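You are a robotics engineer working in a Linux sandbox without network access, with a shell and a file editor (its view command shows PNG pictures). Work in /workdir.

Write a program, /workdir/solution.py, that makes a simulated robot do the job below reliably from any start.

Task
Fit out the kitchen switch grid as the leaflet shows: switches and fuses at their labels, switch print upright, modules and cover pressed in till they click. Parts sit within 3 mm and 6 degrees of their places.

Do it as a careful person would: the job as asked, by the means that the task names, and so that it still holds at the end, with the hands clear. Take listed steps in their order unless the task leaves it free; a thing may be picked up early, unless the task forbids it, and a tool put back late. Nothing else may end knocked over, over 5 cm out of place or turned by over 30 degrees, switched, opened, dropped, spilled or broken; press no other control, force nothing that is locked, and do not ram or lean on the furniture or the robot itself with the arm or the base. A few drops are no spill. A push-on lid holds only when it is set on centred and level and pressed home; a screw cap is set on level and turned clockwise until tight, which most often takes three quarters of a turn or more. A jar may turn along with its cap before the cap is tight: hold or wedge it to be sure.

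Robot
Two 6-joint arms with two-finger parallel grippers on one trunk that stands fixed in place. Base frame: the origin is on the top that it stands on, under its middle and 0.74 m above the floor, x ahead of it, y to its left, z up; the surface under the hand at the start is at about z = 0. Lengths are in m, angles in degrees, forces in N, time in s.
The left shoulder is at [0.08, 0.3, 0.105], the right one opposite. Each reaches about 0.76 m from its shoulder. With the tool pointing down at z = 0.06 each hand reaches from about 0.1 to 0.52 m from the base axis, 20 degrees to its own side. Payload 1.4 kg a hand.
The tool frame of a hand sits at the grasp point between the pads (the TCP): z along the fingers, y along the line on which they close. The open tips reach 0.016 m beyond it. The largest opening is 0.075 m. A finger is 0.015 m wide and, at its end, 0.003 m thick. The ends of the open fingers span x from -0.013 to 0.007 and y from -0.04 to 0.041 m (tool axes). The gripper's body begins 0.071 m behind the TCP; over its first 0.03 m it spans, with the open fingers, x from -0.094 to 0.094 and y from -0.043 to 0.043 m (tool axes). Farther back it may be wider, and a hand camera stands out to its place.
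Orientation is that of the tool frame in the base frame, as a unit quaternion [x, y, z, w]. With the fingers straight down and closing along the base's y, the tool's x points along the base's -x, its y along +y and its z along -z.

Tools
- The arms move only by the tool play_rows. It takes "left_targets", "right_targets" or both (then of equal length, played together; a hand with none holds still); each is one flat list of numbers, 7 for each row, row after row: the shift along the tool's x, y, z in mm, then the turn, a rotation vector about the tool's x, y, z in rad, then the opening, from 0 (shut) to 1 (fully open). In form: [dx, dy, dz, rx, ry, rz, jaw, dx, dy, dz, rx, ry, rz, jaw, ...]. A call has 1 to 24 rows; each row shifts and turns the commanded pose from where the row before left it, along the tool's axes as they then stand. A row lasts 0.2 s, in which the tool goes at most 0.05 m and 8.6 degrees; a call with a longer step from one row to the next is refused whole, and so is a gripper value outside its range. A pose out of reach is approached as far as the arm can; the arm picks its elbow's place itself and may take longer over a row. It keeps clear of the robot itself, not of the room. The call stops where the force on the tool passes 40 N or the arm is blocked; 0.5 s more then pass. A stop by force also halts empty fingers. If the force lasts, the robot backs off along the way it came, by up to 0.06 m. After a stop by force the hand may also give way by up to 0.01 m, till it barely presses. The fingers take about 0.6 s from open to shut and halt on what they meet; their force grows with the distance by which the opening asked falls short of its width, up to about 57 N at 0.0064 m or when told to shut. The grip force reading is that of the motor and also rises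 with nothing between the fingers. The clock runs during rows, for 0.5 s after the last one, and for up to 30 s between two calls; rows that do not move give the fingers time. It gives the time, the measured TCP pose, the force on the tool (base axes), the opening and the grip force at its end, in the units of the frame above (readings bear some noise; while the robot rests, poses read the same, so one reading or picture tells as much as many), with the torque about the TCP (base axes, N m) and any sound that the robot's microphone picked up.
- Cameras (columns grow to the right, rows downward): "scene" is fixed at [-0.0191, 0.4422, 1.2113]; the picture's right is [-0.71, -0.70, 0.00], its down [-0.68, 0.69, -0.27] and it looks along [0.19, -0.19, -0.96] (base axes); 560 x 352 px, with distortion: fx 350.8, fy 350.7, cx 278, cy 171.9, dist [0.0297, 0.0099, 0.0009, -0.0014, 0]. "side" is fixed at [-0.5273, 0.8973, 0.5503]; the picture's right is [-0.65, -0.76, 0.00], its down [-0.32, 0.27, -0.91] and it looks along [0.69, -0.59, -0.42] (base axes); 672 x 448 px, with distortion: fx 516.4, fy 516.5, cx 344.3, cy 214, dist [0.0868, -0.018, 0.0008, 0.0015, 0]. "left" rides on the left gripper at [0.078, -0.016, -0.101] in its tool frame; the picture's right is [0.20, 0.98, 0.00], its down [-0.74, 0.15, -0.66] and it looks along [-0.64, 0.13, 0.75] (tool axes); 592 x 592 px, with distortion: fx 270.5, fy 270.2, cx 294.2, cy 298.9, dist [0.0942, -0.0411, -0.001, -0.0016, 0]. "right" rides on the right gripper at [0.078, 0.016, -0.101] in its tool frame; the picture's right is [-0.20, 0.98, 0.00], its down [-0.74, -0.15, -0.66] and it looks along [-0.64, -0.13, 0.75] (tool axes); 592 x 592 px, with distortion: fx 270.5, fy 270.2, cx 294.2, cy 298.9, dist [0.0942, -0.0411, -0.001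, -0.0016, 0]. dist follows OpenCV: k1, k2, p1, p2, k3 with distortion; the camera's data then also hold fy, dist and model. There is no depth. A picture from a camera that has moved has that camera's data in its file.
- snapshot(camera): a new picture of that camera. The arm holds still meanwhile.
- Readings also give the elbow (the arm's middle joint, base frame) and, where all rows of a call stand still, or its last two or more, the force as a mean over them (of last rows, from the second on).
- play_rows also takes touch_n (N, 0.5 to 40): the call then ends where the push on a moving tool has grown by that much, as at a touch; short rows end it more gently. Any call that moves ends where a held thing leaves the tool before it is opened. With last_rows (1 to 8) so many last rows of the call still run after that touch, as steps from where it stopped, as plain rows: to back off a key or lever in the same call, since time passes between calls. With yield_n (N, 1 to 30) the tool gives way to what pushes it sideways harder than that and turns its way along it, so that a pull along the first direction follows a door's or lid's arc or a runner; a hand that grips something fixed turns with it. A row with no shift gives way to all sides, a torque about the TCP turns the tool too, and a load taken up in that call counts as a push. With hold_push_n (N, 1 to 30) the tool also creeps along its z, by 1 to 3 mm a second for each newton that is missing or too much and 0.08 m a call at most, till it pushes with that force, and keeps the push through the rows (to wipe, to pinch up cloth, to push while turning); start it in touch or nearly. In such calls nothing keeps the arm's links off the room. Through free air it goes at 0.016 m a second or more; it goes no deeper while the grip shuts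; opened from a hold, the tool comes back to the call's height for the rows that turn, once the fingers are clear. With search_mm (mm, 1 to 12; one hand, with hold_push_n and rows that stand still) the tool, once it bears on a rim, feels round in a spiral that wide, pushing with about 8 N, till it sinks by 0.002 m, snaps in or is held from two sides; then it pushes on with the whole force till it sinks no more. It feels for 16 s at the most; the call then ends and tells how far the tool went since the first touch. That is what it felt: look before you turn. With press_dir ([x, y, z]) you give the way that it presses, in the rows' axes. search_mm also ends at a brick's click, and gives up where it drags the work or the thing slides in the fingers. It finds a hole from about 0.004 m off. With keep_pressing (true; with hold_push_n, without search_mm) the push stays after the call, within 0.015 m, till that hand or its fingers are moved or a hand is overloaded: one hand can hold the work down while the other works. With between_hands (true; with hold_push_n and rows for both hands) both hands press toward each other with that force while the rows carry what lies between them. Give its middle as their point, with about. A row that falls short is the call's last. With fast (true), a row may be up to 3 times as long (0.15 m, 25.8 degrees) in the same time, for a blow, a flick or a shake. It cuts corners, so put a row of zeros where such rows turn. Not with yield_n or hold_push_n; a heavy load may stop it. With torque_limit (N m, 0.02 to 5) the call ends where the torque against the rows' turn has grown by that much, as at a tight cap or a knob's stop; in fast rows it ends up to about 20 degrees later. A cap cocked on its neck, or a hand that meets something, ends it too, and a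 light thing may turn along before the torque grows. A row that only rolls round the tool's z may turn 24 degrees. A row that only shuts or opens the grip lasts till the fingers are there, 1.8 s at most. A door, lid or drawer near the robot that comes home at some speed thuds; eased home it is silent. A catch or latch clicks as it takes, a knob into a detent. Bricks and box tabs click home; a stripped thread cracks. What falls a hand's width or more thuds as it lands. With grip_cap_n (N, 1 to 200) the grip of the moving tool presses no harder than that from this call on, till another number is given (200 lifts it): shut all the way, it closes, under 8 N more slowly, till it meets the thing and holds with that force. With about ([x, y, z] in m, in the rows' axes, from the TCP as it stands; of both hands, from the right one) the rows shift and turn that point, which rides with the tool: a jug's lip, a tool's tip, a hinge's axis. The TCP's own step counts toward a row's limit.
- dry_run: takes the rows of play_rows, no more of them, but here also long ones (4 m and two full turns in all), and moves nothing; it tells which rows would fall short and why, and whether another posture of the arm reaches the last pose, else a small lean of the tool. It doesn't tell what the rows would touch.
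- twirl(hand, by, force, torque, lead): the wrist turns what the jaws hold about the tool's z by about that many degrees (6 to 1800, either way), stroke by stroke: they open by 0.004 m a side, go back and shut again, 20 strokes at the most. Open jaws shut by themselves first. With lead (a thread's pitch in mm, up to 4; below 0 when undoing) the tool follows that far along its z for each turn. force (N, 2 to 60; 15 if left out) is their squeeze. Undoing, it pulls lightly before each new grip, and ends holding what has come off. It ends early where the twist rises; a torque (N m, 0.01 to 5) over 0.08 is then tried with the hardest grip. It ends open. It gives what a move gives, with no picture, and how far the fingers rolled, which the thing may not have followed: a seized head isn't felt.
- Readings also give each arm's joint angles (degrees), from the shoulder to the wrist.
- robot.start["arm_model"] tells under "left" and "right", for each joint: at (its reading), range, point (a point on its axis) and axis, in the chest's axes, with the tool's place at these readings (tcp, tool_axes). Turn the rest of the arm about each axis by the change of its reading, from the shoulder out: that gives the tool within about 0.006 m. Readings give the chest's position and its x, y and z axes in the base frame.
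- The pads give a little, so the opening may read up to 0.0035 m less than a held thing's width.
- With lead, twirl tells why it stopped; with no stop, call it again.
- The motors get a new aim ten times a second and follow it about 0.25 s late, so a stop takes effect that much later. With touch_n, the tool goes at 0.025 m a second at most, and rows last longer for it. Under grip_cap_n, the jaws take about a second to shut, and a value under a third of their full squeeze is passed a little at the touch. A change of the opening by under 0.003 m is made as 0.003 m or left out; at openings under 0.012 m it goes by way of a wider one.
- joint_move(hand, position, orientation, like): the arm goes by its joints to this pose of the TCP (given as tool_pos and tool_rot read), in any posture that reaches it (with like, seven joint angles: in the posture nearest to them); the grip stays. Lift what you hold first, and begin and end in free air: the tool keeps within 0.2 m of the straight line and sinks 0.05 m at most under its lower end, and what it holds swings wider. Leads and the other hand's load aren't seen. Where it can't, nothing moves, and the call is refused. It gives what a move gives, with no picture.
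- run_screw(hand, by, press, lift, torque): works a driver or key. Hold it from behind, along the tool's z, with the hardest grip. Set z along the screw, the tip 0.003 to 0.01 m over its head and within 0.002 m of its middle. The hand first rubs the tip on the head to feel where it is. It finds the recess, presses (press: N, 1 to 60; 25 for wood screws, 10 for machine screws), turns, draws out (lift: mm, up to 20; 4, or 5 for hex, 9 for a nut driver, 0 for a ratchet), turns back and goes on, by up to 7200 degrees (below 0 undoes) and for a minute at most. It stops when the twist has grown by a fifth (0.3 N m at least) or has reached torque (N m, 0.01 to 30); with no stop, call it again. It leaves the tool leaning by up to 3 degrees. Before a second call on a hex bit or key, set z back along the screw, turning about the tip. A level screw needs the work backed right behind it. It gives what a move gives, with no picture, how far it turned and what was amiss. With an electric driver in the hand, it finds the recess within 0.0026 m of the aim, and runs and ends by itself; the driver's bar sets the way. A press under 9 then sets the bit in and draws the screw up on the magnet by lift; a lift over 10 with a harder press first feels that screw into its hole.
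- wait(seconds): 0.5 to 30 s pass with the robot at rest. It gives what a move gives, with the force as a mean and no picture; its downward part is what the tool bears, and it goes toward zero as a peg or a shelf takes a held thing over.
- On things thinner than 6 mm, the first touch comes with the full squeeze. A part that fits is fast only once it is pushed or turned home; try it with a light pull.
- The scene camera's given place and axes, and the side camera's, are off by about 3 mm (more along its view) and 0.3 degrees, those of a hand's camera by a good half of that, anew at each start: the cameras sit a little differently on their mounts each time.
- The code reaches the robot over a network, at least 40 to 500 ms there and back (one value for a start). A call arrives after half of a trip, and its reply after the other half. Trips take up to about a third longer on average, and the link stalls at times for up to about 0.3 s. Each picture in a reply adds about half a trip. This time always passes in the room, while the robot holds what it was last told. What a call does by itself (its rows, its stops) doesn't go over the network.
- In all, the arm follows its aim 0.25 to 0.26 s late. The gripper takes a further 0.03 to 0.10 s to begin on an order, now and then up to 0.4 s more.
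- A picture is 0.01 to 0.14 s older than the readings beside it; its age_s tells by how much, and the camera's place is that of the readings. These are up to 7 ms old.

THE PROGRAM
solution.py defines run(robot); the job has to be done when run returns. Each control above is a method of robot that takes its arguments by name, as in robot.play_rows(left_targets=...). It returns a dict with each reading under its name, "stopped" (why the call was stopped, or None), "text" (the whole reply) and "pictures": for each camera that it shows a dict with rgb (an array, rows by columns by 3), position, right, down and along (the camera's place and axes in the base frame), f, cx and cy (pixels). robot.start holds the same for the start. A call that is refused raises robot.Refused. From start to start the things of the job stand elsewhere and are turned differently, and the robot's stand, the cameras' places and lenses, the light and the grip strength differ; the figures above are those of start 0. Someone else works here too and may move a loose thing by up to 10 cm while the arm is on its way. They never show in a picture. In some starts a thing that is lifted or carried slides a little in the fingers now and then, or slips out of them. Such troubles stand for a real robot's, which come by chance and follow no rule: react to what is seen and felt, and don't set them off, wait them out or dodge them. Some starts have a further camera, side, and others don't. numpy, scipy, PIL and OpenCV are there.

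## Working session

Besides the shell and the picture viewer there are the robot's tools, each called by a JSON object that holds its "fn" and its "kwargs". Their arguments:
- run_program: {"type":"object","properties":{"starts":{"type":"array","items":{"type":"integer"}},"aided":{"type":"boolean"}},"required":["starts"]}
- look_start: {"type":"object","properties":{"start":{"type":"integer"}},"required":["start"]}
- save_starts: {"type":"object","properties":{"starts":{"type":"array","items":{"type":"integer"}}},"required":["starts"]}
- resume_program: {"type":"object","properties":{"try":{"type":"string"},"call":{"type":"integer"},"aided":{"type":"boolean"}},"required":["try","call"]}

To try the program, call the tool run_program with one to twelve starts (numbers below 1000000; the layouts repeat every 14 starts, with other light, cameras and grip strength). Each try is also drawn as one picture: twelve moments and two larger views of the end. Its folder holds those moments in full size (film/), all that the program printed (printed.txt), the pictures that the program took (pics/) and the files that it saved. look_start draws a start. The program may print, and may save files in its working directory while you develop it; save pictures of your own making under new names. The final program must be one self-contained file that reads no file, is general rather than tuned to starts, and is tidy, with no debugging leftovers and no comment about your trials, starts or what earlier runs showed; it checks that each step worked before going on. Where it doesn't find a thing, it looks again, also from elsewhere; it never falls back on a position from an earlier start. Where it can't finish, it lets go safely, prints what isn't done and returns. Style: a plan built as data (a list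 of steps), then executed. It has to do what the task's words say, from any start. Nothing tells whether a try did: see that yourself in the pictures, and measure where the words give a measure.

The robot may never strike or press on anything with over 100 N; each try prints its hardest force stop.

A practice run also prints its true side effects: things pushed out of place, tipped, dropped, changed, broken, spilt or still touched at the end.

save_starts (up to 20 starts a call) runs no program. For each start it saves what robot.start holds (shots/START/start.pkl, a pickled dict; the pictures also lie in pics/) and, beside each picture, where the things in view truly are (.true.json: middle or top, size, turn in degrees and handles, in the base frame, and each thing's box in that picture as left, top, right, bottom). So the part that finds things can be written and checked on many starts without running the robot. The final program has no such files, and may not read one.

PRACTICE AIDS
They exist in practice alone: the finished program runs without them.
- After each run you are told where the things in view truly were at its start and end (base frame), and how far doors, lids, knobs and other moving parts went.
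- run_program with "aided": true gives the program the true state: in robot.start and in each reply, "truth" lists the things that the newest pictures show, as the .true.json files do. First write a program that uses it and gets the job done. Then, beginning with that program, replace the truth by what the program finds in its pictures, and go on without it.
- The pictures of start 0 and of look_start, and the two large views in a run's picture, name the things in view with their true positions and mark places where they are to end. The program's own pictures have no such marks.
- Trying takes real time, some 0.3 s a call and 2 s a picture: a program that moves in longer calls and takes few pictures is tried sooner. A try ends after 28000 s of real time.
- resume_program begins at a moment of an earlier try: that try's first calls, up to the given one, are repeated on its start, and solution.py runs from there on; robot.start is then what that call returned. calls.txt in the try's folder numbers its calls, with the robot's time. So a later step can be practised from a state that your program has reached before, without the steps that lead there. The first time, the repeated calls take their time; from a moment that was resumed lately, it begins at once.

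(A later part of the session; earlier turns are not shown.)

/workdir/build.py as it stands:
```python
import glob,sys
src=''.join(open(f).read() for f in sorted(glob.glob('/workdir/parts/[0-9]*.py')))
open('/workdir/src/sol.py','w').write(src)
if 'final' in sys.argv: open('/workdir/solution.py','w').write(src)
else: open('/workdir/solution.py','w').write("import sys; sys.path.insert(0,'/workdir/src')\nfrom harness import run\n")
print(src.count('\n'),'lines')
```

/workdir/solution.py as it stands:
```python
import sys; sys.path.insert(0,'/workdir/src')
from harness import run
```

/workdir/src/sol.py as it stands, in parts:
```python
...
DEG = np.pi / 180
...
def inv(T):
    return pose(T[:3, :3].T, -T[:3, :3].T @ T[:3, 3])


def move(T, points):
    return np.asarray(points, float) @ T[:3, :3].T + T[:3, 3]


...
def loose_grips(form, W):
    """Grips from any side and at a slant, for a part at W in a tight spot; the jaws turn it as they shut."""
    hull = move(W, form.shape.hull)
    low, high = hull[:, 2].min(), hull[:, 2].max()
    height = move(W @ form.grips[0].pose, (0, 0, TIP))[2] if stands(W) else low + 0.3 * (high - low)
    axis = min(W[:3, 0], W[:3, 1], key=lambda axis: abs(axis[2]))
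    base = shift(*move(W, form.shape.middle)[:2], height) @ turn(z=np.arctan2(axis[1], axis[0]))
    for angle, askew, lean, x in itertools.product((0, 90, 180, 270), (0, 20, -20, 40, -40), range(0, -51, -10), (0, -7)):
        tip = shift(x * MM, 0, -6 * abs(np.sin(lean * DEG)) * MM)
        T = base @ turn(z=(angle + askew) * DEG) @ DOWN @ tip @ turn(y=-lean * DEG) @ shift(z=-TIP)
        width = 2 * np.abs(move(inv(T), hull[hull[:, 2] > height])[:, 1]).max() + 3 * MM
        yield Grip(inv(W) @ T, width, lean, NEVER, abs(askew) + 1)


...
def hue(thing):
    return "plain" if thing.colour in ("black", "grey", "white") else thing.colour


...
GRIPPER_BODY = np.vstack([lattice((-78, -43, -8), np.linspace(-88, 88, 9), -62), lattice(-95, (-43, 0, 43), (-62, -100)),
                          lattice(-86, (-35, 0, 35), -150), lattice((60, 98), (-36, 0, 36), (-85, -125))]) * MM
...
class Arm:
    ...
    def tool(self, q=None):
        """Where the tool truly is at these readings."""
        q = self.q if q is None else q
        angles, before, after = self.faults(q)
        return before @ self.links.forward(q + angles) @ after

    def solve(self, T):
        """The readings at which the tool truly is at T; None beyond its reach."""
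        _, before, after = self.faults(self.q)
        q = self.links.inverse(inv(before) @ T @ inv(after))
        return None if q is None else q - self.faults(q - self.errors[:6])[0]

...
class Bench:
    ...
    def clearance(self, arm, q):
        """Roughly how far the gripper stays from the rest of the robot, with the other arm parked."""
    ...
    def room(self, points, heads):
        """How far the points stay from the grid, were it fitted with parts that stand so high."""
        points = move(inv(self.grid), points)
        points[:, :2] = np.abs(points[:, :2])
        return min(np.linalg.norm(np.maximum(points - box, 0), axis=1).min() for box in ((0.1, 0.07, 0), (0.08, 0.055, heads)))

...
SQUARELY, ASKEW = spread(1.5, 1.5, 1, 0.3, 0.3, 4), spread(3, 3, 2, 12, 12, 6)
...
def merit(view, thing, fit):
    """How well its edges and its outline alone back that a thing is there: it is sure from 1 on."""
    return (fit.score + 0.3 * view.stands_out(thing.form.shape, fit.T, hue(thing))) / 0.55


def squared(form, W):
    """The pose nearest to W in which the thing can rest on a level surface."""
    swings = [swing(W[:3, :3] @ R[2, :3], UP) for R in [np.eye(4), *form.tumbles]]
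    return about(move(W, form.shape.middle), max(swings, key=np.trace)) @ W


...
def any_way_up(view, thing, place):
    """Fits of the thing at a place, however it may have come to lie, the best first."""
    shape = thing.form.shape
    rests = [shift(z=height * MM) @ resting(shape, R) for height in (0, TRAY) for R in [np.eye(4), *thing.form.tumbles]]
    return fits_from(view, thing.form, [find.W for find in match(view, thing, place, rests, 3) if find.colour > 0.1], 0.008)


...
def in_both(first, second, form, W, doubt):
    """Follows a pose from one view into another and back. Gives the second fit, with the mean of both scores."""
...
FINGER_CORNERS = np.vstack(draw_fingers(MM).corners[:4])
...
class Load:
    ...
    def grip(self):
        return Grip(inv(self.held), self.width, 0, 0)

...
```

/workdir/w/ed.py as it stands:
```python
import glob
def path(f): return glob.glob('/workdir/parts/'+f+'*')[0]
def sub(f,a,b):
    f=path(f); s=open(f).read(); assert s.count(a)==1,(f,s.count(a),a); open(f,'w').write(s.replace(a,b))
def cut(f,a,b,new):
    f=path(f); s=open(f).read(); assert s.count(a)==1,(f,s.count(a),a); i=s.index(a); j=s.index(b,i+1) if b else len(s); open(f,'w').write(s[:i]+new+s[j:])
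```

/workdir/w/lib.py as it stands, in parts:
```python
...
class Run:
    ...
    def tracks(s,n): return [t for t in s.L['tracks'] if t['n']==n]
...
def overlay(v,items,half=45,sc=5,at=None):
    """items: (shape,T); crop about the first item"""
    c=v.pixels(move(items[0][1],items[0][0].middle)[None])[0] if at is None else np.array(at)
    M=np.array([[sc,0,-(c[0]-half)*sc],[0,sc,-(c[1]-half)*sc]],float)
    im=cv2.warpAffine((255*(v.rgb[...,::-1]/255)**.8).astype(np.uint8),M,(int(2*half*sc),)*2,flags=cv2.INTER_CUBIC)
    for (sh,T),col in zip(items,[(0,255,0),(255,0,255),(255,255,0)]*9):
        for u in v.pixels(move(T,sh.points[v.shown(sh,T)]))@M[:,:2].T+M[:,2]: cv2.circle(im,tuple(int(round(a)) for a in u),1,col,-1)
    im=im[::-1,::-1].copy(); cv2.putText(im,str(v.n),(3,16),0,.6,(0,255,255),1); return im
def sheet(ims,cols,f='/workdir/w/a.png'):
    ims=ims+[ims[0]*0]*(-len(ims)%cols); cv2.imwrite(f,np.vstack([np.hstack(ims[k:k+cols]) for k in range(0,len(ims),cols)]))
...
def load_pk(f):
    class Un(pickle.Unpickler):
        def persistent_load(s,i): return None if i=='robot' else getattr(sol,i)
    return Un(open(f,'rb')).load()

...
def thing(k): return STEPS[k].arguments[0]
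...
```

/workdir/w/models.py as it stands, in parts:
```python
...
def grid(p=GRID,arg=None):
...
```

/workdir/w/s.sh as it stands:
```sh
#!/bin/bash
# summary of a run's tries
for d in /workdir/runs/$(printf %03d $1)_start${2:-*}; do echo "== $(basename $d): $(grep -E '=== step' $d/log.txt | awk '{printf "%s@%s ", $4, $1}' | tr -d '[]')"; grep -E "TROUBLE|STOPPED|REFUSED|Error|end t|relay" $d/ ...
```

```bash
cd /workdir; grep -v errors runs/026_start20/log.txt | awk '/^\[770\] === step/{c++} c>=1' | grep -v sighted | cut -c1-170 | sed -n 1,70p
```

```text
[770] === step 8 t 1253.0 real 1756 fit the hob's fuse module
[786]   second 786 0.3194 3.5887 [-0.28  3.64 -2.84  0.   -0.   -0.19] [ 0.  0. -1.]
[789]   second 789 0.3406 -11.8684 [  4.23 -10.83  12.62  -0.     0.    -0.25] [-0. -0. -1.]
[791]   second 791 0.4006 4.2647 [ 0.25  2.73 -3.51 -0.    0.   -0.24] [-0. -0. -1.]
[793]   second 793 0.3374 -6.3253 [ 2.87 -7.55  7.08 -0.    0.    1.11] [-0. -0. -1.]
[802]   second 802 0.3863 -4.02 [  1.55   0.07  -0.65   0.    -0.   179.4 ] [-0. -0. -1.]
[805]   second 805 0.3805 0.7871 [ 1.12  0.68 -5.46  0.   -0.    0.92] [ 0.  0. -1.]
[807]   second 807 0.3557 -6.5975 [-0.34  0.24  1.92 -0.    0.   -0.49] [ 0.  0. -1.]
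[807] fuse module [ 0.17 -0.27  0.03] -179.1154 None [ 0.  0. -1.]
[810] TROUBLE there is no way to bring the fuse module within reach
[812] === step 8 t 1448.3 real 2046 fit the hob's fuse module
[817]   second 817 0.3554 10.1226 [  3.42   3.12  31.63  -0.   167.94   4.51] [-0.99 -0.05  0.1 ]
[817]   askew 0.587 29.0805
[817] fuse module [ 0.18 -0.27  0.02] -1.4583 None [-0.92 -0.01 -0.39]
[817] TROUBLE there is no way to bring the fuse module within reach
[819] === step 8 t 1471.9 real 2078 fit the hob's fuse module
[833]   second 833 0.3789 4.1491 [ 0.18  1.2  -1.   -0.   -0.    0.23] [-0.  0. -1.]
[833] fuse module [ 0.39 -0.38  0.04] -94.6016 None [-0.  0. -1.]
[833] relay 11.2156 ('right', 0, 0.020800000000000003, array([ 0.32, -0.4 ,  0.03]), array([ 0.,  0., -1.]))
[837]   measure part 837 0.45 [-0.2  -0.41 -0.61  0.04 -0.04  0.03] ('at', array([ 389.09, -382.47,   38.59]), np.float64(-94.6))
[837] pick 0.001 0.2232
[840] opening 0.0 [ 1.5 -0.5  0.5] [ 0.01  0.    1.99  0.   -0.29  0.  ]
[840] TROUBLE the jaws did not close on the fuse module
[842] === step 8 t 1571.0 real 2227 fit the hob's fuse module
[846]   second 846 0.4084 0.1127 [ 0.12 -1.75  7.91  0.   -0.   -0.38] [ 0.  0. -1.]
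[846] fuse module [ 0.39 -0.38  0.03] -94.0476 None [ 0.  0. -1.]
[846] relay 11.8455 ('right', 10, 0.038200000000000005, array([ 0.18, -0.5 ,  0.03]), array([-0., -0., -1.]))
[852]   measure part 852 0.22 [-0.93  0.97 -0.13  0.03  0.04  0.  ] 
[852] TROUBLE the fuse module is no longer where it was
[854] === step 8 t 1622.8 real 2300 fit the hob's fuse module
[860]   second 860 0.3305 0.1667 [-1.04  0.4   0.16 -0.   -0.    0.6 ] [ 0.  0. -1.]
[863]   second 863 0.3201 19.2145 [-17.76   9.45   4.77 133.75  -0.04 120.43] [-0.08 -0.99  0.1 ]
[865]   second 865 0.3603 5.9009 [ 0.66  4.68 -5.58  0.   -0.   -0.06] [ 0. -0. -1.]
[867]   second 867 0.3432 5.0931 [ 0.09  0.69 -4.77 -0.   -0.    0.64] [-0. -0. -1.]
[912]   second 912 0.3546 10.5605 [  2.96   2.58  32.65 178.15   0.    18.72] [-0.99  0.02  0.1 ]
[912]   askew 0.5715 28.8691
[912] fuse module [ 0.18 -0.27  0.02] 179.0022 None [-0.92 -0.01 -0.39]
[912] TROUBLE there is no way to bring the fuse module within reach
[914] === step 8 t 1863.3 real 2655 fit the hob's fuse module
[920]   second 920 0.3383 0.4396 [  18.2     3.34   22.36 -132.2    -3.58  119.03] [-0.  0. -1.]
[920]   askew 0.4525 18.9192
[923]   second 923 0.3417 -24.48 [-28.83   2.29   5.11  -0.12  -0.    -0.01] [0.99 0.   0.1 ]
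[925]   second 925 0.3504 -2.2019 [ 15.53   2.23  22.49  -2.33 -95.98   2.1 ] [ 0. -0. -1.]
[925] fuse module [ 0.17 -0.27  0.03] -2.6412 None [ 0. -0. -1.]
[928] TROUBLE there is no way to bring the fuse module within reach
[930] === step 8 t 1901.9 real 2701 fit the hob's fuse module
[946]   second 946 0.3172 -0.6292 [  -0.08    9.07   16.47    2.83   92.47 -150.9 ] [ 0.  0. -1.]
[949]   second 949 0.3206 -12.0578 [  -7.17    3.46   30.64    5.13   91.14 -148.73] [-0. -0. -1.]
[949]   askew 0.403 23.9001
[951]   second 951 0.3987 3.1657 [  -1.42   11.53   12.95    3.39   92.16 -150.39] [-0. -0. -1.]
[953]   second 953 0.342 -0.6917 [  -3.4    10.37   19.16    4.54   91.49 -149.3 ] [-0. -0. -1.]
[961]   second 961 0.3717 -1.1171 [-0.05  0.65  0.03  0.   -0.   -0.27] [ 0.  0. -1.]
[961] fuse module [ 0.39 -0.38  0.03] -94.2694 None [ 0.  0. -1.]
[961] relay 11.8455 ('right', 10, 0.038200000000000005, array([ 0.32, -0.4 ,  0.03]), array([ 0.,  0., -1.]))
[965]   measure part 965 0.2 [ 5.53  0.38 -0.68 -0.05  0.06 -1.97] 
[965] TROUBLE the fuse module is no longer where it was
[969] end t 2079.6 real 2953 cpu 673
```

```bash
cd /workdir/w; python - <<'E'
from ed import *
sub('65',"hue(thing))) / 0.55","hue(thing))) / max(0.55, thing.form.sure + 0.25)")
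sub('40',"range(0, -51, -10)","range(-50, 51, 10)")
E
cd ..; python build.py; cd w; cat > t71.py <<'E'
from lib import *
job=load_pk('/workdir/runs/026_start20/ck08_819.pkl')[0]; th=thing(8)
a,b=job.views[-2:]
for v in (a,b): v.T=v.arm.tool(v.q)@v.arm.camera
p=job.leads[th.name][-1]
F=any_way_up(a,th,p); P=[squared(th.form,a.T@f.T) for f in F[:8]]
G=[in_both(a,b,th.form,W,ASKEW) for W in P]; g=max(G,key=lambda g:g.score); W=b.T@g.T
print(g.score,move(W,th.form.shape.middle),W[:3,2],W[:3,0],job.grid[:3,3])
sheet([overlay(a,[(th.form.shape,inv(a.T)@W)],70,4),overlay(b,[(th.form.shape,g.T)],70,4)],2)
takes=job.takes(th,W,[*th.form.grips,*loose_grips(th.form,W)])
for t in takes[:12]: print(round(t.cost,1),t.arm.hand,t.grip.lean,t.grip.askew,round(t.grip.width*1e3),round(job.clearance(t.arm,t.arm.solve(W@t.grip.pose))*1e3))
E
python t71.py
```

```text
2043 lines
0.38103677546557596 [ 0.16 -0.26 -0.  ] [-0.16  0.14 -0.98] [ 0.99 -0.   -0.17] [ 0.27 -0.2   0.05]
```

View /workdir/w/a.png

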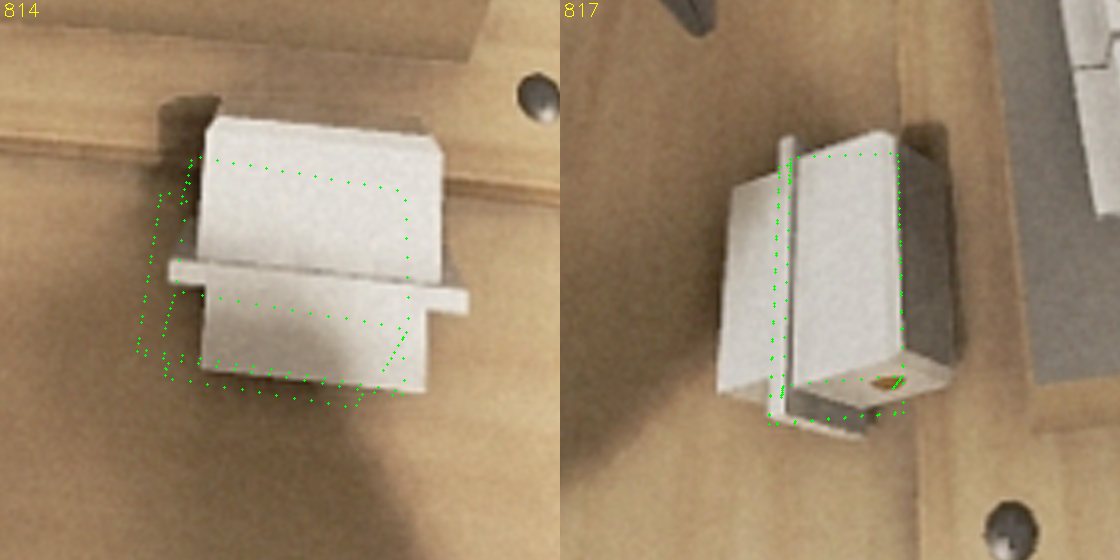

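```bash
cd /workdir/w; cat > t71.py <<'E'
from lib import *
job=load_pk('/workdir/runs/026_start20/ck08_819.pkl')[0]; th=thing(8)
R=Run(26,20); t=max([t for t in R.tracks(817) if t['npts']==len(th.form.shape.points)],key=lambda t:t['score']); W=t['cam']@t['T']
print(t['score'],move(W,th.form.shape.middle),W[:3,2],W[:3,0],job.grid[:3,3])
G=[*th.form.grips,*loose_grips(th.form,W)]
takes=job.takes(th,W,G)
for t in takes[:12]: print(round(t.cost,1),t.arm.hand,t.grip.lean,t.grip.askew,round(t.grip.width*1e3),round(job.clearance(t.arm,t.arm.solve(W@t.grip.pose))*1e3))
for arm in job.arms:
  out=[]
  for g in G:
    T=W@g.pose; q=arm.solve(T)
    if q is None or T[2,2]>-.5 or abs(T[2,1])>.5: continue
    lim=min((q-arm.links.low).min(),(arm.links.high-q).min())/DEG
    fingers=move(T,FINGER_CORNERS+np.sign(FINGER_CORNERS)*(0,g.width/2+.005,0))
    out.append((round(job.clearance(arm,q)*1e3),round(lim),arm.hand,g.lean,g.askew,'bodyz',round(move(T,GRIPPER_BODY)[:,2].min()*1e3),'room',round(job.room(move(T,GRIPPER_BODY),.022)*1e3),round(job.room(fingers,0)*1e3)))
  for o in sorted([o for o in out if o[1]>3 and o[8]>0 and o[9]>0])[::-1][:8]: print(o)
  print(len(out))
E
python t71.py
```

```text
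0.6057828351238613 [ 0.16 -0.27  0.02] [-0.92 -0.01 -0.39] [ 0.39 -0.01 -0.92] [ 0.27 -0.2   0.05]
14.0 right 20 21 53 -10
15.6 right 20 41 58 -14
(-35, 29, 'left', 30, 41, 'bodyz', 52, 'room', 17, 1)
(-38, 63, 'left', 50, 41, 'bodyz', 5, 'room', 16, 2)
(-38, 53, 'left', 40, 41, 'bodyz', 28, 'room', 14, 1)
(-40, 45, 'left', 40, 41, 'bodyz', 28, 'room', 27, 5)
(-43, 55, 'left', 50, 41, 'bodyz', 5, 'room', 31, 6)
(-57, 32, 'left', 50, 21, 'bodyz', 5, 'room', 57, 17)
(-63, 7, 'left', -30, 21, 'bodyz', 33, 'room', 56, 16)
(-64, 32, 'left', 50, 21, 'bodyz', 5, 'room', 51, 11)
103
(-10, 21, 'right', 20, 21, 'bodyz', 74, 'room', 33, 2)
(-14, 20, 'right', 20, 41, 'bodyz', 74, 'room', 38, 2)
(-15, 21, 'right', 20, 21, 'bodyz', 74, 'room', 33, 3)
(-18, 22, 'right', 20, 41, 'bodyz', 74, 'room', 22, 2)
(-23, 20, 'right', 20, 1, 'bodyz', 74, 'room', 45, 15)
(-24, 20, 'right', 30, 41, 'bodyz', 52, 'room', 23, 5)
(-24, 19, 'right', 30, 41, 'bodyz', 52, 'room', 17, 1)
(-24, 17, 'right', 30, 41, 'bodyz', 52, 'room', 48, 4)
454
```

```bash
cd /workdir; echo '{}' > cfg.json; python build.py
```

```text
2043 lines
```

{"fn": "run_program", "kwargs": {"starts": [35,37,38,39,40,41]}}

```text
start 35: the program ran to its end; ended at 1386 s after 838 calls; force stops 0; side effects: none; picture: runs/027_start35/film.png
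truly, at the start (base frame, m): thirteen amp fuse carrier middle [0.218, -0.159, 0.023], turned 176.0 degrees; three amp fuse carrier middle [0.176, -0.098, 0.023], turned 176.0 degrees; three amp fuse carrier middle [0.264, -0.162, 0.023], turned 176.0 degrees; thirteen amp fuse carrier middle [0.267, -0.104, 0.023], turned 176.0 degrees; five amp fuse carrier middle [0.222, -0.101, 0.023], turned 176.0 degrees; thirteen amp fuse carrier middle [0.172, -0.156, 0.023], turned 176.0 degrees; locking frame middle [0.434, 0.518, 0.018], turned -89.0 degrees; oven switch module middle [0.302, 0.555, 0.019], turned -83.0 degrees; hob switch module middle [0.135, 0.487, 0.019], turned -76.0 degrees; hood switch module middle [0.3, 0.653, 0.019], turned -99.0 degrees; microwave switch module middle [0.231, 0.604, 0.019], turned -94.0 degrees; fridge switch module middle [0.217, 0.505, 0.019], turned -78.0 degrees; washer switch module middle [0.296, 0.478, 0.019], turned -111.0 degrees; fuse module middle [0.129, 0.199, 0.017], turned -90.0 degrees; fuse module middle [0.071, 0.082, 0.017], turned -88.0 degrees; fuse module middle [0.16, 0.072, 0.017], turned -128.0 degrees
truly, at the end (base frame, m): thirteen amp fuse carrier middle [0.231, 0.235, 0.053], turned 90.0 degrees; three amp fuse carrier middle [0.231, 0.313, 0.053], turned 90.0 degrees; three amp fuse carrier middle [0.231, 0.339, 0.053], turned 90.0 degrees; thirteen amp fuse carrier middle [0.231, 0.365, 0.054], turned -90.0 degrees; five amp fuse carrier middle [0.231, 0.261, 0.053], turned 90.0 degrees; thirteen amp fuse carrier middle [0.231, 0.287, 0.053], turned 90.0 degrees; locking frame middle [0.266, 0.299, 0.05], turned 90.0 degrees; oven switch module middle [0.299, 0.365, 0.043], turned -90.0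 degrees; hob switch module middle [0.299, 0.339, 0.044], turned -90.0 degrees; hood switch module middle [0.299, 0.313, 0.043], turned -90.0 degrees; microwave switch module middle [0.299, 0.287, 0.044], turned -90.0 degrees; fridge switch module middle [0.299, 0.261, 0.043], turned -90.0 degrees; washer switch module middle [0.299, 0.235, 0.044], turned -90.0 degrees; fuse module middle [0.231, 0.365, 0.042], turned -90.0 degrees; fuse module middle [0.231, 0.235, 0.041], turned 90.0 degrees; fuse module middle [0.231, 0.261, 0.041], turned -90.0 degrees
The grid is fitted out.

start 37: the program ran to its end; ended at 1399 s after 949 calls; force stops 0; side effects: none; picture: runs/027_start37/film.png
truly, at the start (base frame, m): thirteen amp fuse carrier middle [0.244, -0.275, 0.023], turned 175.0 degrees; three amp fuse carrier middle [0.203, -0.213, 0.023], turned 175.0 degrees; three amp fuse carrier middle [0.289, -0.279, 0.023], turned 175.0 degrees; thirteen amp fuse carrier middle [0.295, -0.222, 0.023], turned 175.0 degrees; five amp fuse carrier middle [0.249, -0.217, 0.023], turned 175.0 degrees; thirteen amp fuse carrier middle [0.198, -0.271, 0.023], turned 175.0 degrees; locking frame middle [0.427, 0.422, 0.018], turned -83.0 degrees; oven switch module middle [0.292, 0.45, 0.019], turned -87.0 degrees; hob switch module middle [0.213, 0.384, 0.019], turned -67.0 degrees; hood switch module middle [0.28, 0.523, 0.019], turned -102.0 degrees; microwave switch module middle [0.159, 0.53, 0.019], turned -92.0 degrees; fridge switch module middle [0.143, 0.419, 0.019], turned -86.0 degrees; washer switch module middle [0.281, 0.365, 0.019], turned -70.0 degrees; fuse module middle [0.128, 0.115, 0.017], turned -99.0 degrees; fuse module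 middle [0.148, 0.009, 0.017], turned -58.0 degrees; fuse module middle [0.201, -0.111, 0.017], turned -101.0 degrees
truly, at the end (base frame, m): thirteen amp fuse carrier middle [0.231, 0.135, 0.053], turned 90.0 degrees; three amp fuse carrier middle [0.231, 0.213, 0.053], turned -90.0 degrees; three amp fuse carrier middle [0.231, 0.239, 0.053], turned 90.0 degrees; thirteen amp fuse carrier middle [0.231, 0.265, 0.053], turned 90.0 degrees; five amp fuse carrier middle [0.231, 0.161, 0.053], turned -90.0 degrees; thirteen amp fuse carrier middle [0.231, 0.187, 0.053], turned 90.0 degrees; locking frame middle [0.265, 0.2, 0.049], turned -90.0 degrees; oven switch module middle [0.299, 0.265, 0.044], turned -90.0 degrees; hob switch module middle [0.299, 0.239, 0.043], turned -90.0 degrees; hood switch module middle [0.299, 0.213, 0.044], turned -89.0 degrees; microwave switch module middle [0.299, 0.187, 0.043], turned -90.0 degrees; fridge switch module middle [0.299, 0.161, 0.043], turned -90.0 degrees; washer switch module middle [0.299, 0.135, 0.043], turned -90.0 degrees; fuse module middle [0.231, 0.161, 0.041], turned -89.0 degrees; fuse module middle [0.231, 0.135, 0.041], turned -89.0 degrees; fuse module middle [0.231, 0.213, 0.041], turned -90.0 degrees
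Could not yet fit the hood's 3 A fuse carrier: the 3 A fuse carrier is not to be seen
The grid is fitted out.

start 38: the program ran to its end; ended at 1274 s after 804 calls; force stops 0; side effects: none; picture: runs/027_start38/film.png
truly, at the start (base frame, m): thirteen amp fuse carrier middle [0.157, -0.147, 0.023], turned -161.0 degrees; three amp fuse carrier middle [0.095, -0.106, 0.023], turned -161.0 degrees; three amp fuse carrier middle [0.2, -0.132, 0.023], turned -161.0 degrees; thirteen amp fuse carrier middle [0.182, -0.077, 0.023], turned -161.0 degrees; five amp fuse carrier middle [0.138, -0.092, 0.023], turned -161.0 degrees; thirteen amp fuse carrier middle [0.113, -0.161, 0.023], turned -161.0 degrees; locking frame middle [0.428, 0.62, 0.018], turned -86.0 degrees; oven switch module middle [0.302, 0.539, 0.019], turned -74.0 degrees; hob switch module middle [0.114, 0.487, 0.019], turned -128.0 degrees; hood switch module middle [0.306, 0.656, 0.019], turned -100.0 degrees; microwave switch module middle [0.1, 0.57, 0.019], turned -114.0 degrees; fridge switch module middle [0.18, 0.543, 0.019], turned -75.0 degrees; washer switch module middle [0.399, 0.442, 0.019], turned -121.0 degrees; fuse module middle [0.197, 0.123, 0.017], turned -113.0 degrees; fuse module middle [0.114, 0.134, 0.017], turned -77.0 degrees; fuse module middle [0.093, 0.068, 0.017], turned -61.0 degrees
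truly, at the end (base frame, m): thirteen amp fuse carrier middle [0.231, 0.235, 0.053], turned -90.0 degrees; three amp fuse carrier middle [0.231, 0.313, 0.053], turned -91.0 degrees; three amp fuse carrier middle [0.231, 0.339, 0.053], turned -90.0 degrees; thirteen amp fuse carrier middle [0.231, 0.365, 0.053], turned -90.0 degrees; five amp fuse carrier middle [0.231, 0.261, 0.053], turned -89.0 degrees; thirteen amp fuse carrier middle [0.231, 0.287, 0.053], turned -90.0 degrees; locking frame middle [0.265, 0.3, 0.049], turned 90.0 degrees; oven switch module middle [0.299, 0.365, 0.043], turned -90.0 degrees; hob switch module middle [0.299, 0.339, 0.043], turned -90.0 degrees; hood switch module middle [0.299, 0.313, 0.043], turned -90.0 degrees; microwave switch module middle [0.299, 0.287, 0.043], turned -90.0 degrees; fridge switch module middle [0.299, 0.261, 0.043], turned -90.0 degrees; washer switch module middle [0.299, 0.235, 0.043], turned -90.0 degrees; fuse module middle [0.231, 0.287, 0.041], turned 90.0 degrees; fuse module middle [0.231, 0.261, 0.041], turned 90.0 degrees; fuse module middle [0.231, 0.235, 0.041], turned 90.0 degrees
Could not yet press the cover on: the cover is not to be seen
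Could not yet press the cover on: the cover is not to be seen
The grid is fitted out.

start 39: the program ran to its end; ended at 1236 s after 811 calls; force stops 0; side effects: none; picture: runs/027_start39/film.png
truly, at the start (base frame, m): thirteen amp fuse carrier middle [0.172, -0.169, 0.023], turned -177.0 degrees; three amp fuse carrier middle [0.123, -0.114, 0.023], turned -177.0 degrees; three amp fuse carrier middle [0.218, -0.167, 0.023], turned -177.0 degrees; thirteen amp fuse carrier middle [0.215, -0.109, 0.023], turned -177.0 degrees; five amp fuse carrier middle [0.169, -0.112, 0.023], turned -177.0 degrees; thirteen amp fuse carrier middle [0.127, -0.172, 0.023], turned -177.0 degrees; locking frame middle [0.419, 0.557, 0.018], turned -78.0 degrees; oven switch module middle [0.288, 0.545, 0.019], turned -89.0 degrees; hob switch module middle [0.12, 0.46, 0.019], turned -75.0 degrees; hood switch module middle [0.263, 0.65, 0.019], turned -89.0 degrees; microwave switch module middle [0.074, 0.525, 0.019], turned -116.0 degrees; fridge switch module middle [0.209, 0.477, 0.019], turned -63.0 degrees; washer switch module middle [0.282, 0.466, 0.019], turned -88.0 degrees; fuse module middle [0.089, 0.136, 0.017], turned -115.0 degrees; fuse module middle [0.125, 0.039, 0.017], turned -76.0 degrees; fuse module middle [0.188, -0.044, 0.017], turned -93.0 degrees
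truly, at the end (base frame, m): thirteen amp fuse carrier middle [0.231, 0.287, 0.053], turned 89.0 degrees; three amp fuse carrier middle [0.231, 0.313, 0.053], turned 90.0 degrees; three amp fuse carrier middle [0.231, 0.339, 0.053], turned 90.0 degrees; thirteen amp fuse carrier middle [0.231, 0.365, 0.053], turned 90.0 degrees; five amp fuse carrier middle [0.231, 0.261, 0.054], turned -90.0 degrees; thirteen amp fuse carrier middle [0.231, 0.235, 0.053], turned 90.0 degrees; locking frame middle [0.265, 0.3, 0.049], turned -90.0 degrees; oven switch module middle [0.299, 0.365, 0.043], turned -90.0 degrees; hob switch module middle [0.299, 0.339, 0.043], turned -90.0 degrees; hood switch module middle [0.299, 0.313, 0.044], turned -91.0 degrees; microwave switch module middle [0.299, 0.287, 0.043], turned -90.0 degrees; fridge switch module middle [0.299, 0.261, 0.043], turned -90.0 degrees; washer switch module middle [0.299, 0.235, 0.044], turned -90.0 degrees; fuse module middle [0.231, 0.235, 0.041], turned 90.0 degrees; fuse module middle [0.231, 0.287, 0.041], turned -91.0 degrees; fuse module middle [0.231, 0.313, 0.041], turned 90.0 degrees
Could not yet fit the oven's 13 A fuse carrier: the jaws did not close on the 13 A fuse carrier
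The grid is fitted out.

start 40: the program ran to its end; ended at 1194 s after 747 calls; force stops 0; side effects: none; picture: runs/027_start40/film.png
truly, at the start (base frame, m): thirteen amp fuse carrier middle [0.232, -0.156, 0.023], turned 176.0 degrees; three amp fuse carrier middle [0.19, -0.095, 0.023], turned 176.0 degrees; three amp fuse carrier middle [0.277, -0.16, 0.023], turned 176.0 degrees; thirteen amp fuse carrier middle [0.282, -0.102, 0.023], turned 176.0 degrees; five amp fuse carrier middle [0.236, -0.098, 0.023], turned 176.0 degrees; thirteen amp fuse carrier middle [0.186, -0.152, 0.023], turned 176.0 degrees; locking frame middle [0.476, 0.59, 0.018], turned -56.0 degrees; oven switch module middle [0.272, 0.554, 0.019], turned -59.0 degrees; hob switch module middle [0.172, 0.485, 0.019], turned -96.0 degrees; hood switch module middle [0.272, 0.631, 0.019], turned -84.0 degrees; microwave switch module middle [0.123, 0.54, 0.019], turned -97.0 degrees; fridge switch module middle [0.097, 0.434, 0.019], turned -114.0 degrees; washer switch module middle [0.246, 0.493, 0.019], turned -73.0 degrees; fuse module middle [0.127, 0.178, 0.017], turned -92.0 degrees; fuse module middle [0.138, 0.11, 0.017], turned -55.0 degrees; fuse module middle [0.124, 0.044, 0.017], turned -87.0 degrees
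truly, at the end (base frame, m): thirteen amp fuse carrier middle [0.231, 0.235, 0.053], turned 90.0 degrees; three amp fuse carrier middle [0.231, 0.313, 0.053], turned 91.0 degrees; three amp fuse carrier middle [0.231, 0.339, 0.053], turned 90.0 degrees; thirteen amp fuse carrier middle [0.231, 0.365, 0.053], turned -90.0 degrees; five amp fuse carrier middle [0.231, 0.261, 0.053], turned 90.0 degrees; thirteen amp fuse carrier middle [0.231, 0.287, 0.053], turned 90.0 degrees; locking frame middle [0.266, 0.3, 0.049], turned -90.0 degrees; oven switch module middle [0.299, 0.365, 0.043], turned -90.0 degrees; hob switch module middle [0.299, 0.339, 0.043], turned -90.0 degrees; hood switch module middle [0.299, 0.313, 0.043], turned -90.0 degrees; microwave switch module middle [0.299, 0.287, 0.044], turned -90.0 degrees; fridge switch module middle [0.299, 0.261, 0.044], turned -90.0 degrees; washer switch module middle [0.299, 0.235, 0.044], turned -90.0 degrees; fuse module middle [0.231, 0.261, 0.041], turned 90.0 degrees; fuse module middle [0.231, 0.287, 0.041], turned 90.0 degrees; fuse module middle [0.231, 0.313, 0.041], turned 90.0 degrees
Could not yet lay the locking frame on: the locking frame is not to be seen
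Could not yet lay the locking frame on: stopped in row 6 (left hand): the held thing left the tool; the commanded pose is now the measured one
The grid is fitted out.

start 41: the program ran to its end; ended at 1128 s after 719 calls; force stops 0; side effects: none; picture: runs/027_start41/film.png
truly, at the start (base frame, m): thirteen amp fuse carrier middle [0.239, -0.152, 0.023], turned 176.0 degrees; three amp fuse carrier middle [0.197, -0.09, 0.023], turned 176.0 degrees; three amp fuse carrier middle [0.285, -0.155, 0.023], turned 176.0 degrees; thirteen amp fuse carrier middle [0.289, -0.097, 0.023], turned 176.0 degrees; five amp fuse carrier middle [0.243, -0.094, 0.023], turned 176.0 degrees; thirteen amp fuse carrier middle [0.193, -0.148, 0.023], turned 176.0 degrees; locking frame middle [0.434, 0.559, 0.018], turned -86.0 degrees; oven switch module middle [0.309, 0.548, 0.019], turned -69.0 degrees; hob switch module middle [0.108, 0.449, 0.019], turned -62.0 degrees; hood switch module middle [0.305, 0.644, 0.019], turned -81.0 degrees; microwave switch module middle [0.083, 0.499, 0.019], turned -88.0 degrees; fridge switch module middle [0.143, 0.573, 0.019], turned -57.0 degrees; washer switch module middle [0.23, 0.49, 0.019], turned -78.0 degrees; fuse module middle [0.11, 0.124, 0.017], turned -130.0 degrees; fuse module middle [0.153, 0.046, 0.017], turned -113.0 degrees; fuse module middle [0.196, -0.024, 0.017], turned -71.0 degrees
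truly, at the end (base frame, m): thirteen amp fuse carrier middle [0.231, 0.365, 0.053], turned 90.0 degrees; three amp fuse carrier middle [0.231, 0.313, 0.053], turned 90.0 degrees; three amp fuse carrier middle [0.231, 0.339, 0.053], turned 90.0 degrees; thirteen amp fuse carrier middle [0.231, 0.235, 0.053], turned 90.0 degrees; five amp fuse carrier middle [0.231, 0.261, 0.053], turned 90.0 degrees; thirteen amp fuse carrier middle [0.231, 0.287, 0.053], turned 90.0 degrees; locking frame middle [0.265, 0.3, 0.049], turned 90.0 degrees; oven switch module middle [0.299, 0.365, 0.044], turned -90.0 degrees; hob switch module middle [0.299, 0.339, 0.043], turned -90.0 degrees; hood switch module middle [0.299, 0.313, 0.043], turned -90.0 degrees; microwave switch module middle [0.299, 0.287, 0.044], turned -90.0 degrees; fridge switch module middle [0.299, 0.261, 0.044], turned -90.0 degrees; washer switch module middle [0.299, 0.235, 0.044], turned -90.0 degrees; fuse module middle [0.231, 0.235, 0.041], turned -90.0 degrees; fuse module middle [0.231, 0.339, 0.041], turned -90.0 degrees; fuse module middle [0.231, 0.313, 0.041], turned -90.0 degrees
Could not yet fit the washer switch: stopped in row 8 (left hand): the held thing left the tool; the commanded pose is now the measured one
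The grid is fitted out.
```

```bash
cd /workdir; w/s.sh 27 '*' 12 | grep -v relay; ls runs/027_start35/film | tail -4; python - <<'E'
import cv2,glob,numpy as np
ims=[]
for d in sorted(glob.glob('/workdir/runs/027_start*')):
    im=cv2.imread(d+'/film.png')[600:,:640]; cv2.putText(im,d[-7:],(5,20),0,.7,(0,255,255),2); ims.append(im)
cv2.imwrite('/workdir/w/a.png',np.vstack([np.hstack(ims[k:k+2]) for k in range(0,6,2)]))
E
```

```text
== 027_start35: 0@0 1@16 2@49 3@73 4@102 5@146 6@175 7@213 8@282 9@317 10@348 11@378 12@412 13@479 14@515 15@555 16@587 17@657 18@698 19@744 20@780 
[838] end t 1385.3 real 1936 cpu 95
== 027_start37: 0@0 1@16 2@39 3@67 4@92 5@124 6@190 7@228 8@264 9@295 10@324 11@365 12@389 13@422 14@493 15@550 15@616 16@653 17@713 18@745 19@826 20@871 
[614] TROUBLE the 3 A fuse carrier is not to be seen
[949] end t 1398.7 real 1976 cpu 171
== 027_start38: 0@0 1@16 2@47 3@71 4@100 5@128 6@162 7@199 8@226 9@268 10@300 11@327 12@355 13@415 14@452 15@495 16@530 17@561 18@588 19@616 20@669 20@711 20@754 
[708] TROUBLE the cover is not to be seen
[752] TROUBLE the cover is not to be seen
[804] end t 1273.6 real 1846 cpu 91
== 027_start39: 0@0 1@16 2@44 3@86 4@109 5@133 6@157 7@180 8@210 9@245 10@274 11@338 12@365 13@430 14@443 15@489 13@526 16@559 17@613 18@647 19@726 20@761 
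[441] TROUBLE the jaws did not close on the 13 A fuse carrier
[811] end t 1235.8 real 1850 cpu 125
== 027_start40: 0@0 1@16 2@46 3@70 4@97 5@122 6@179 7@202 8@228 9@252 10@279 11@306 12@369 13@397 14@427 15@455 16@488 17@524 18@551 19@581 19@628 19@677 20@708 
[626] TROUBLE the locking frame is not to be seen
[675] STOPPED stopped in row 6 (left hand): the held thing left the tool; the commanded pose is now the measured one
[675] TROUBLE stopped in row 6 (left hand): the held thing left the tool; the commanded pose is now the measured one
[747] end t 1193.9 real 1705 cpu 108
== 027_start41: 0@0 1@16 2@48 3@87 4@114 5@157 6@186 6@199 7@234 8@269 9@301 10@334 11@362 12@394 13@422 14@456 15@500 16@529 17@562 18@611 19@646 20@678 
[197] STOPPED stopped in row 8 (left hand): the held thing left the tool; the commanded pose is now the measured one
[197] TROUBLE stopped in row 8 (left hand): the held thing left the tool; the commanded pose is now the measured one
[719] end t 1127.7 real 1700 cpu 112
08_796s.png
09_984s.png
10_1150s.png
11_1386s.png
```

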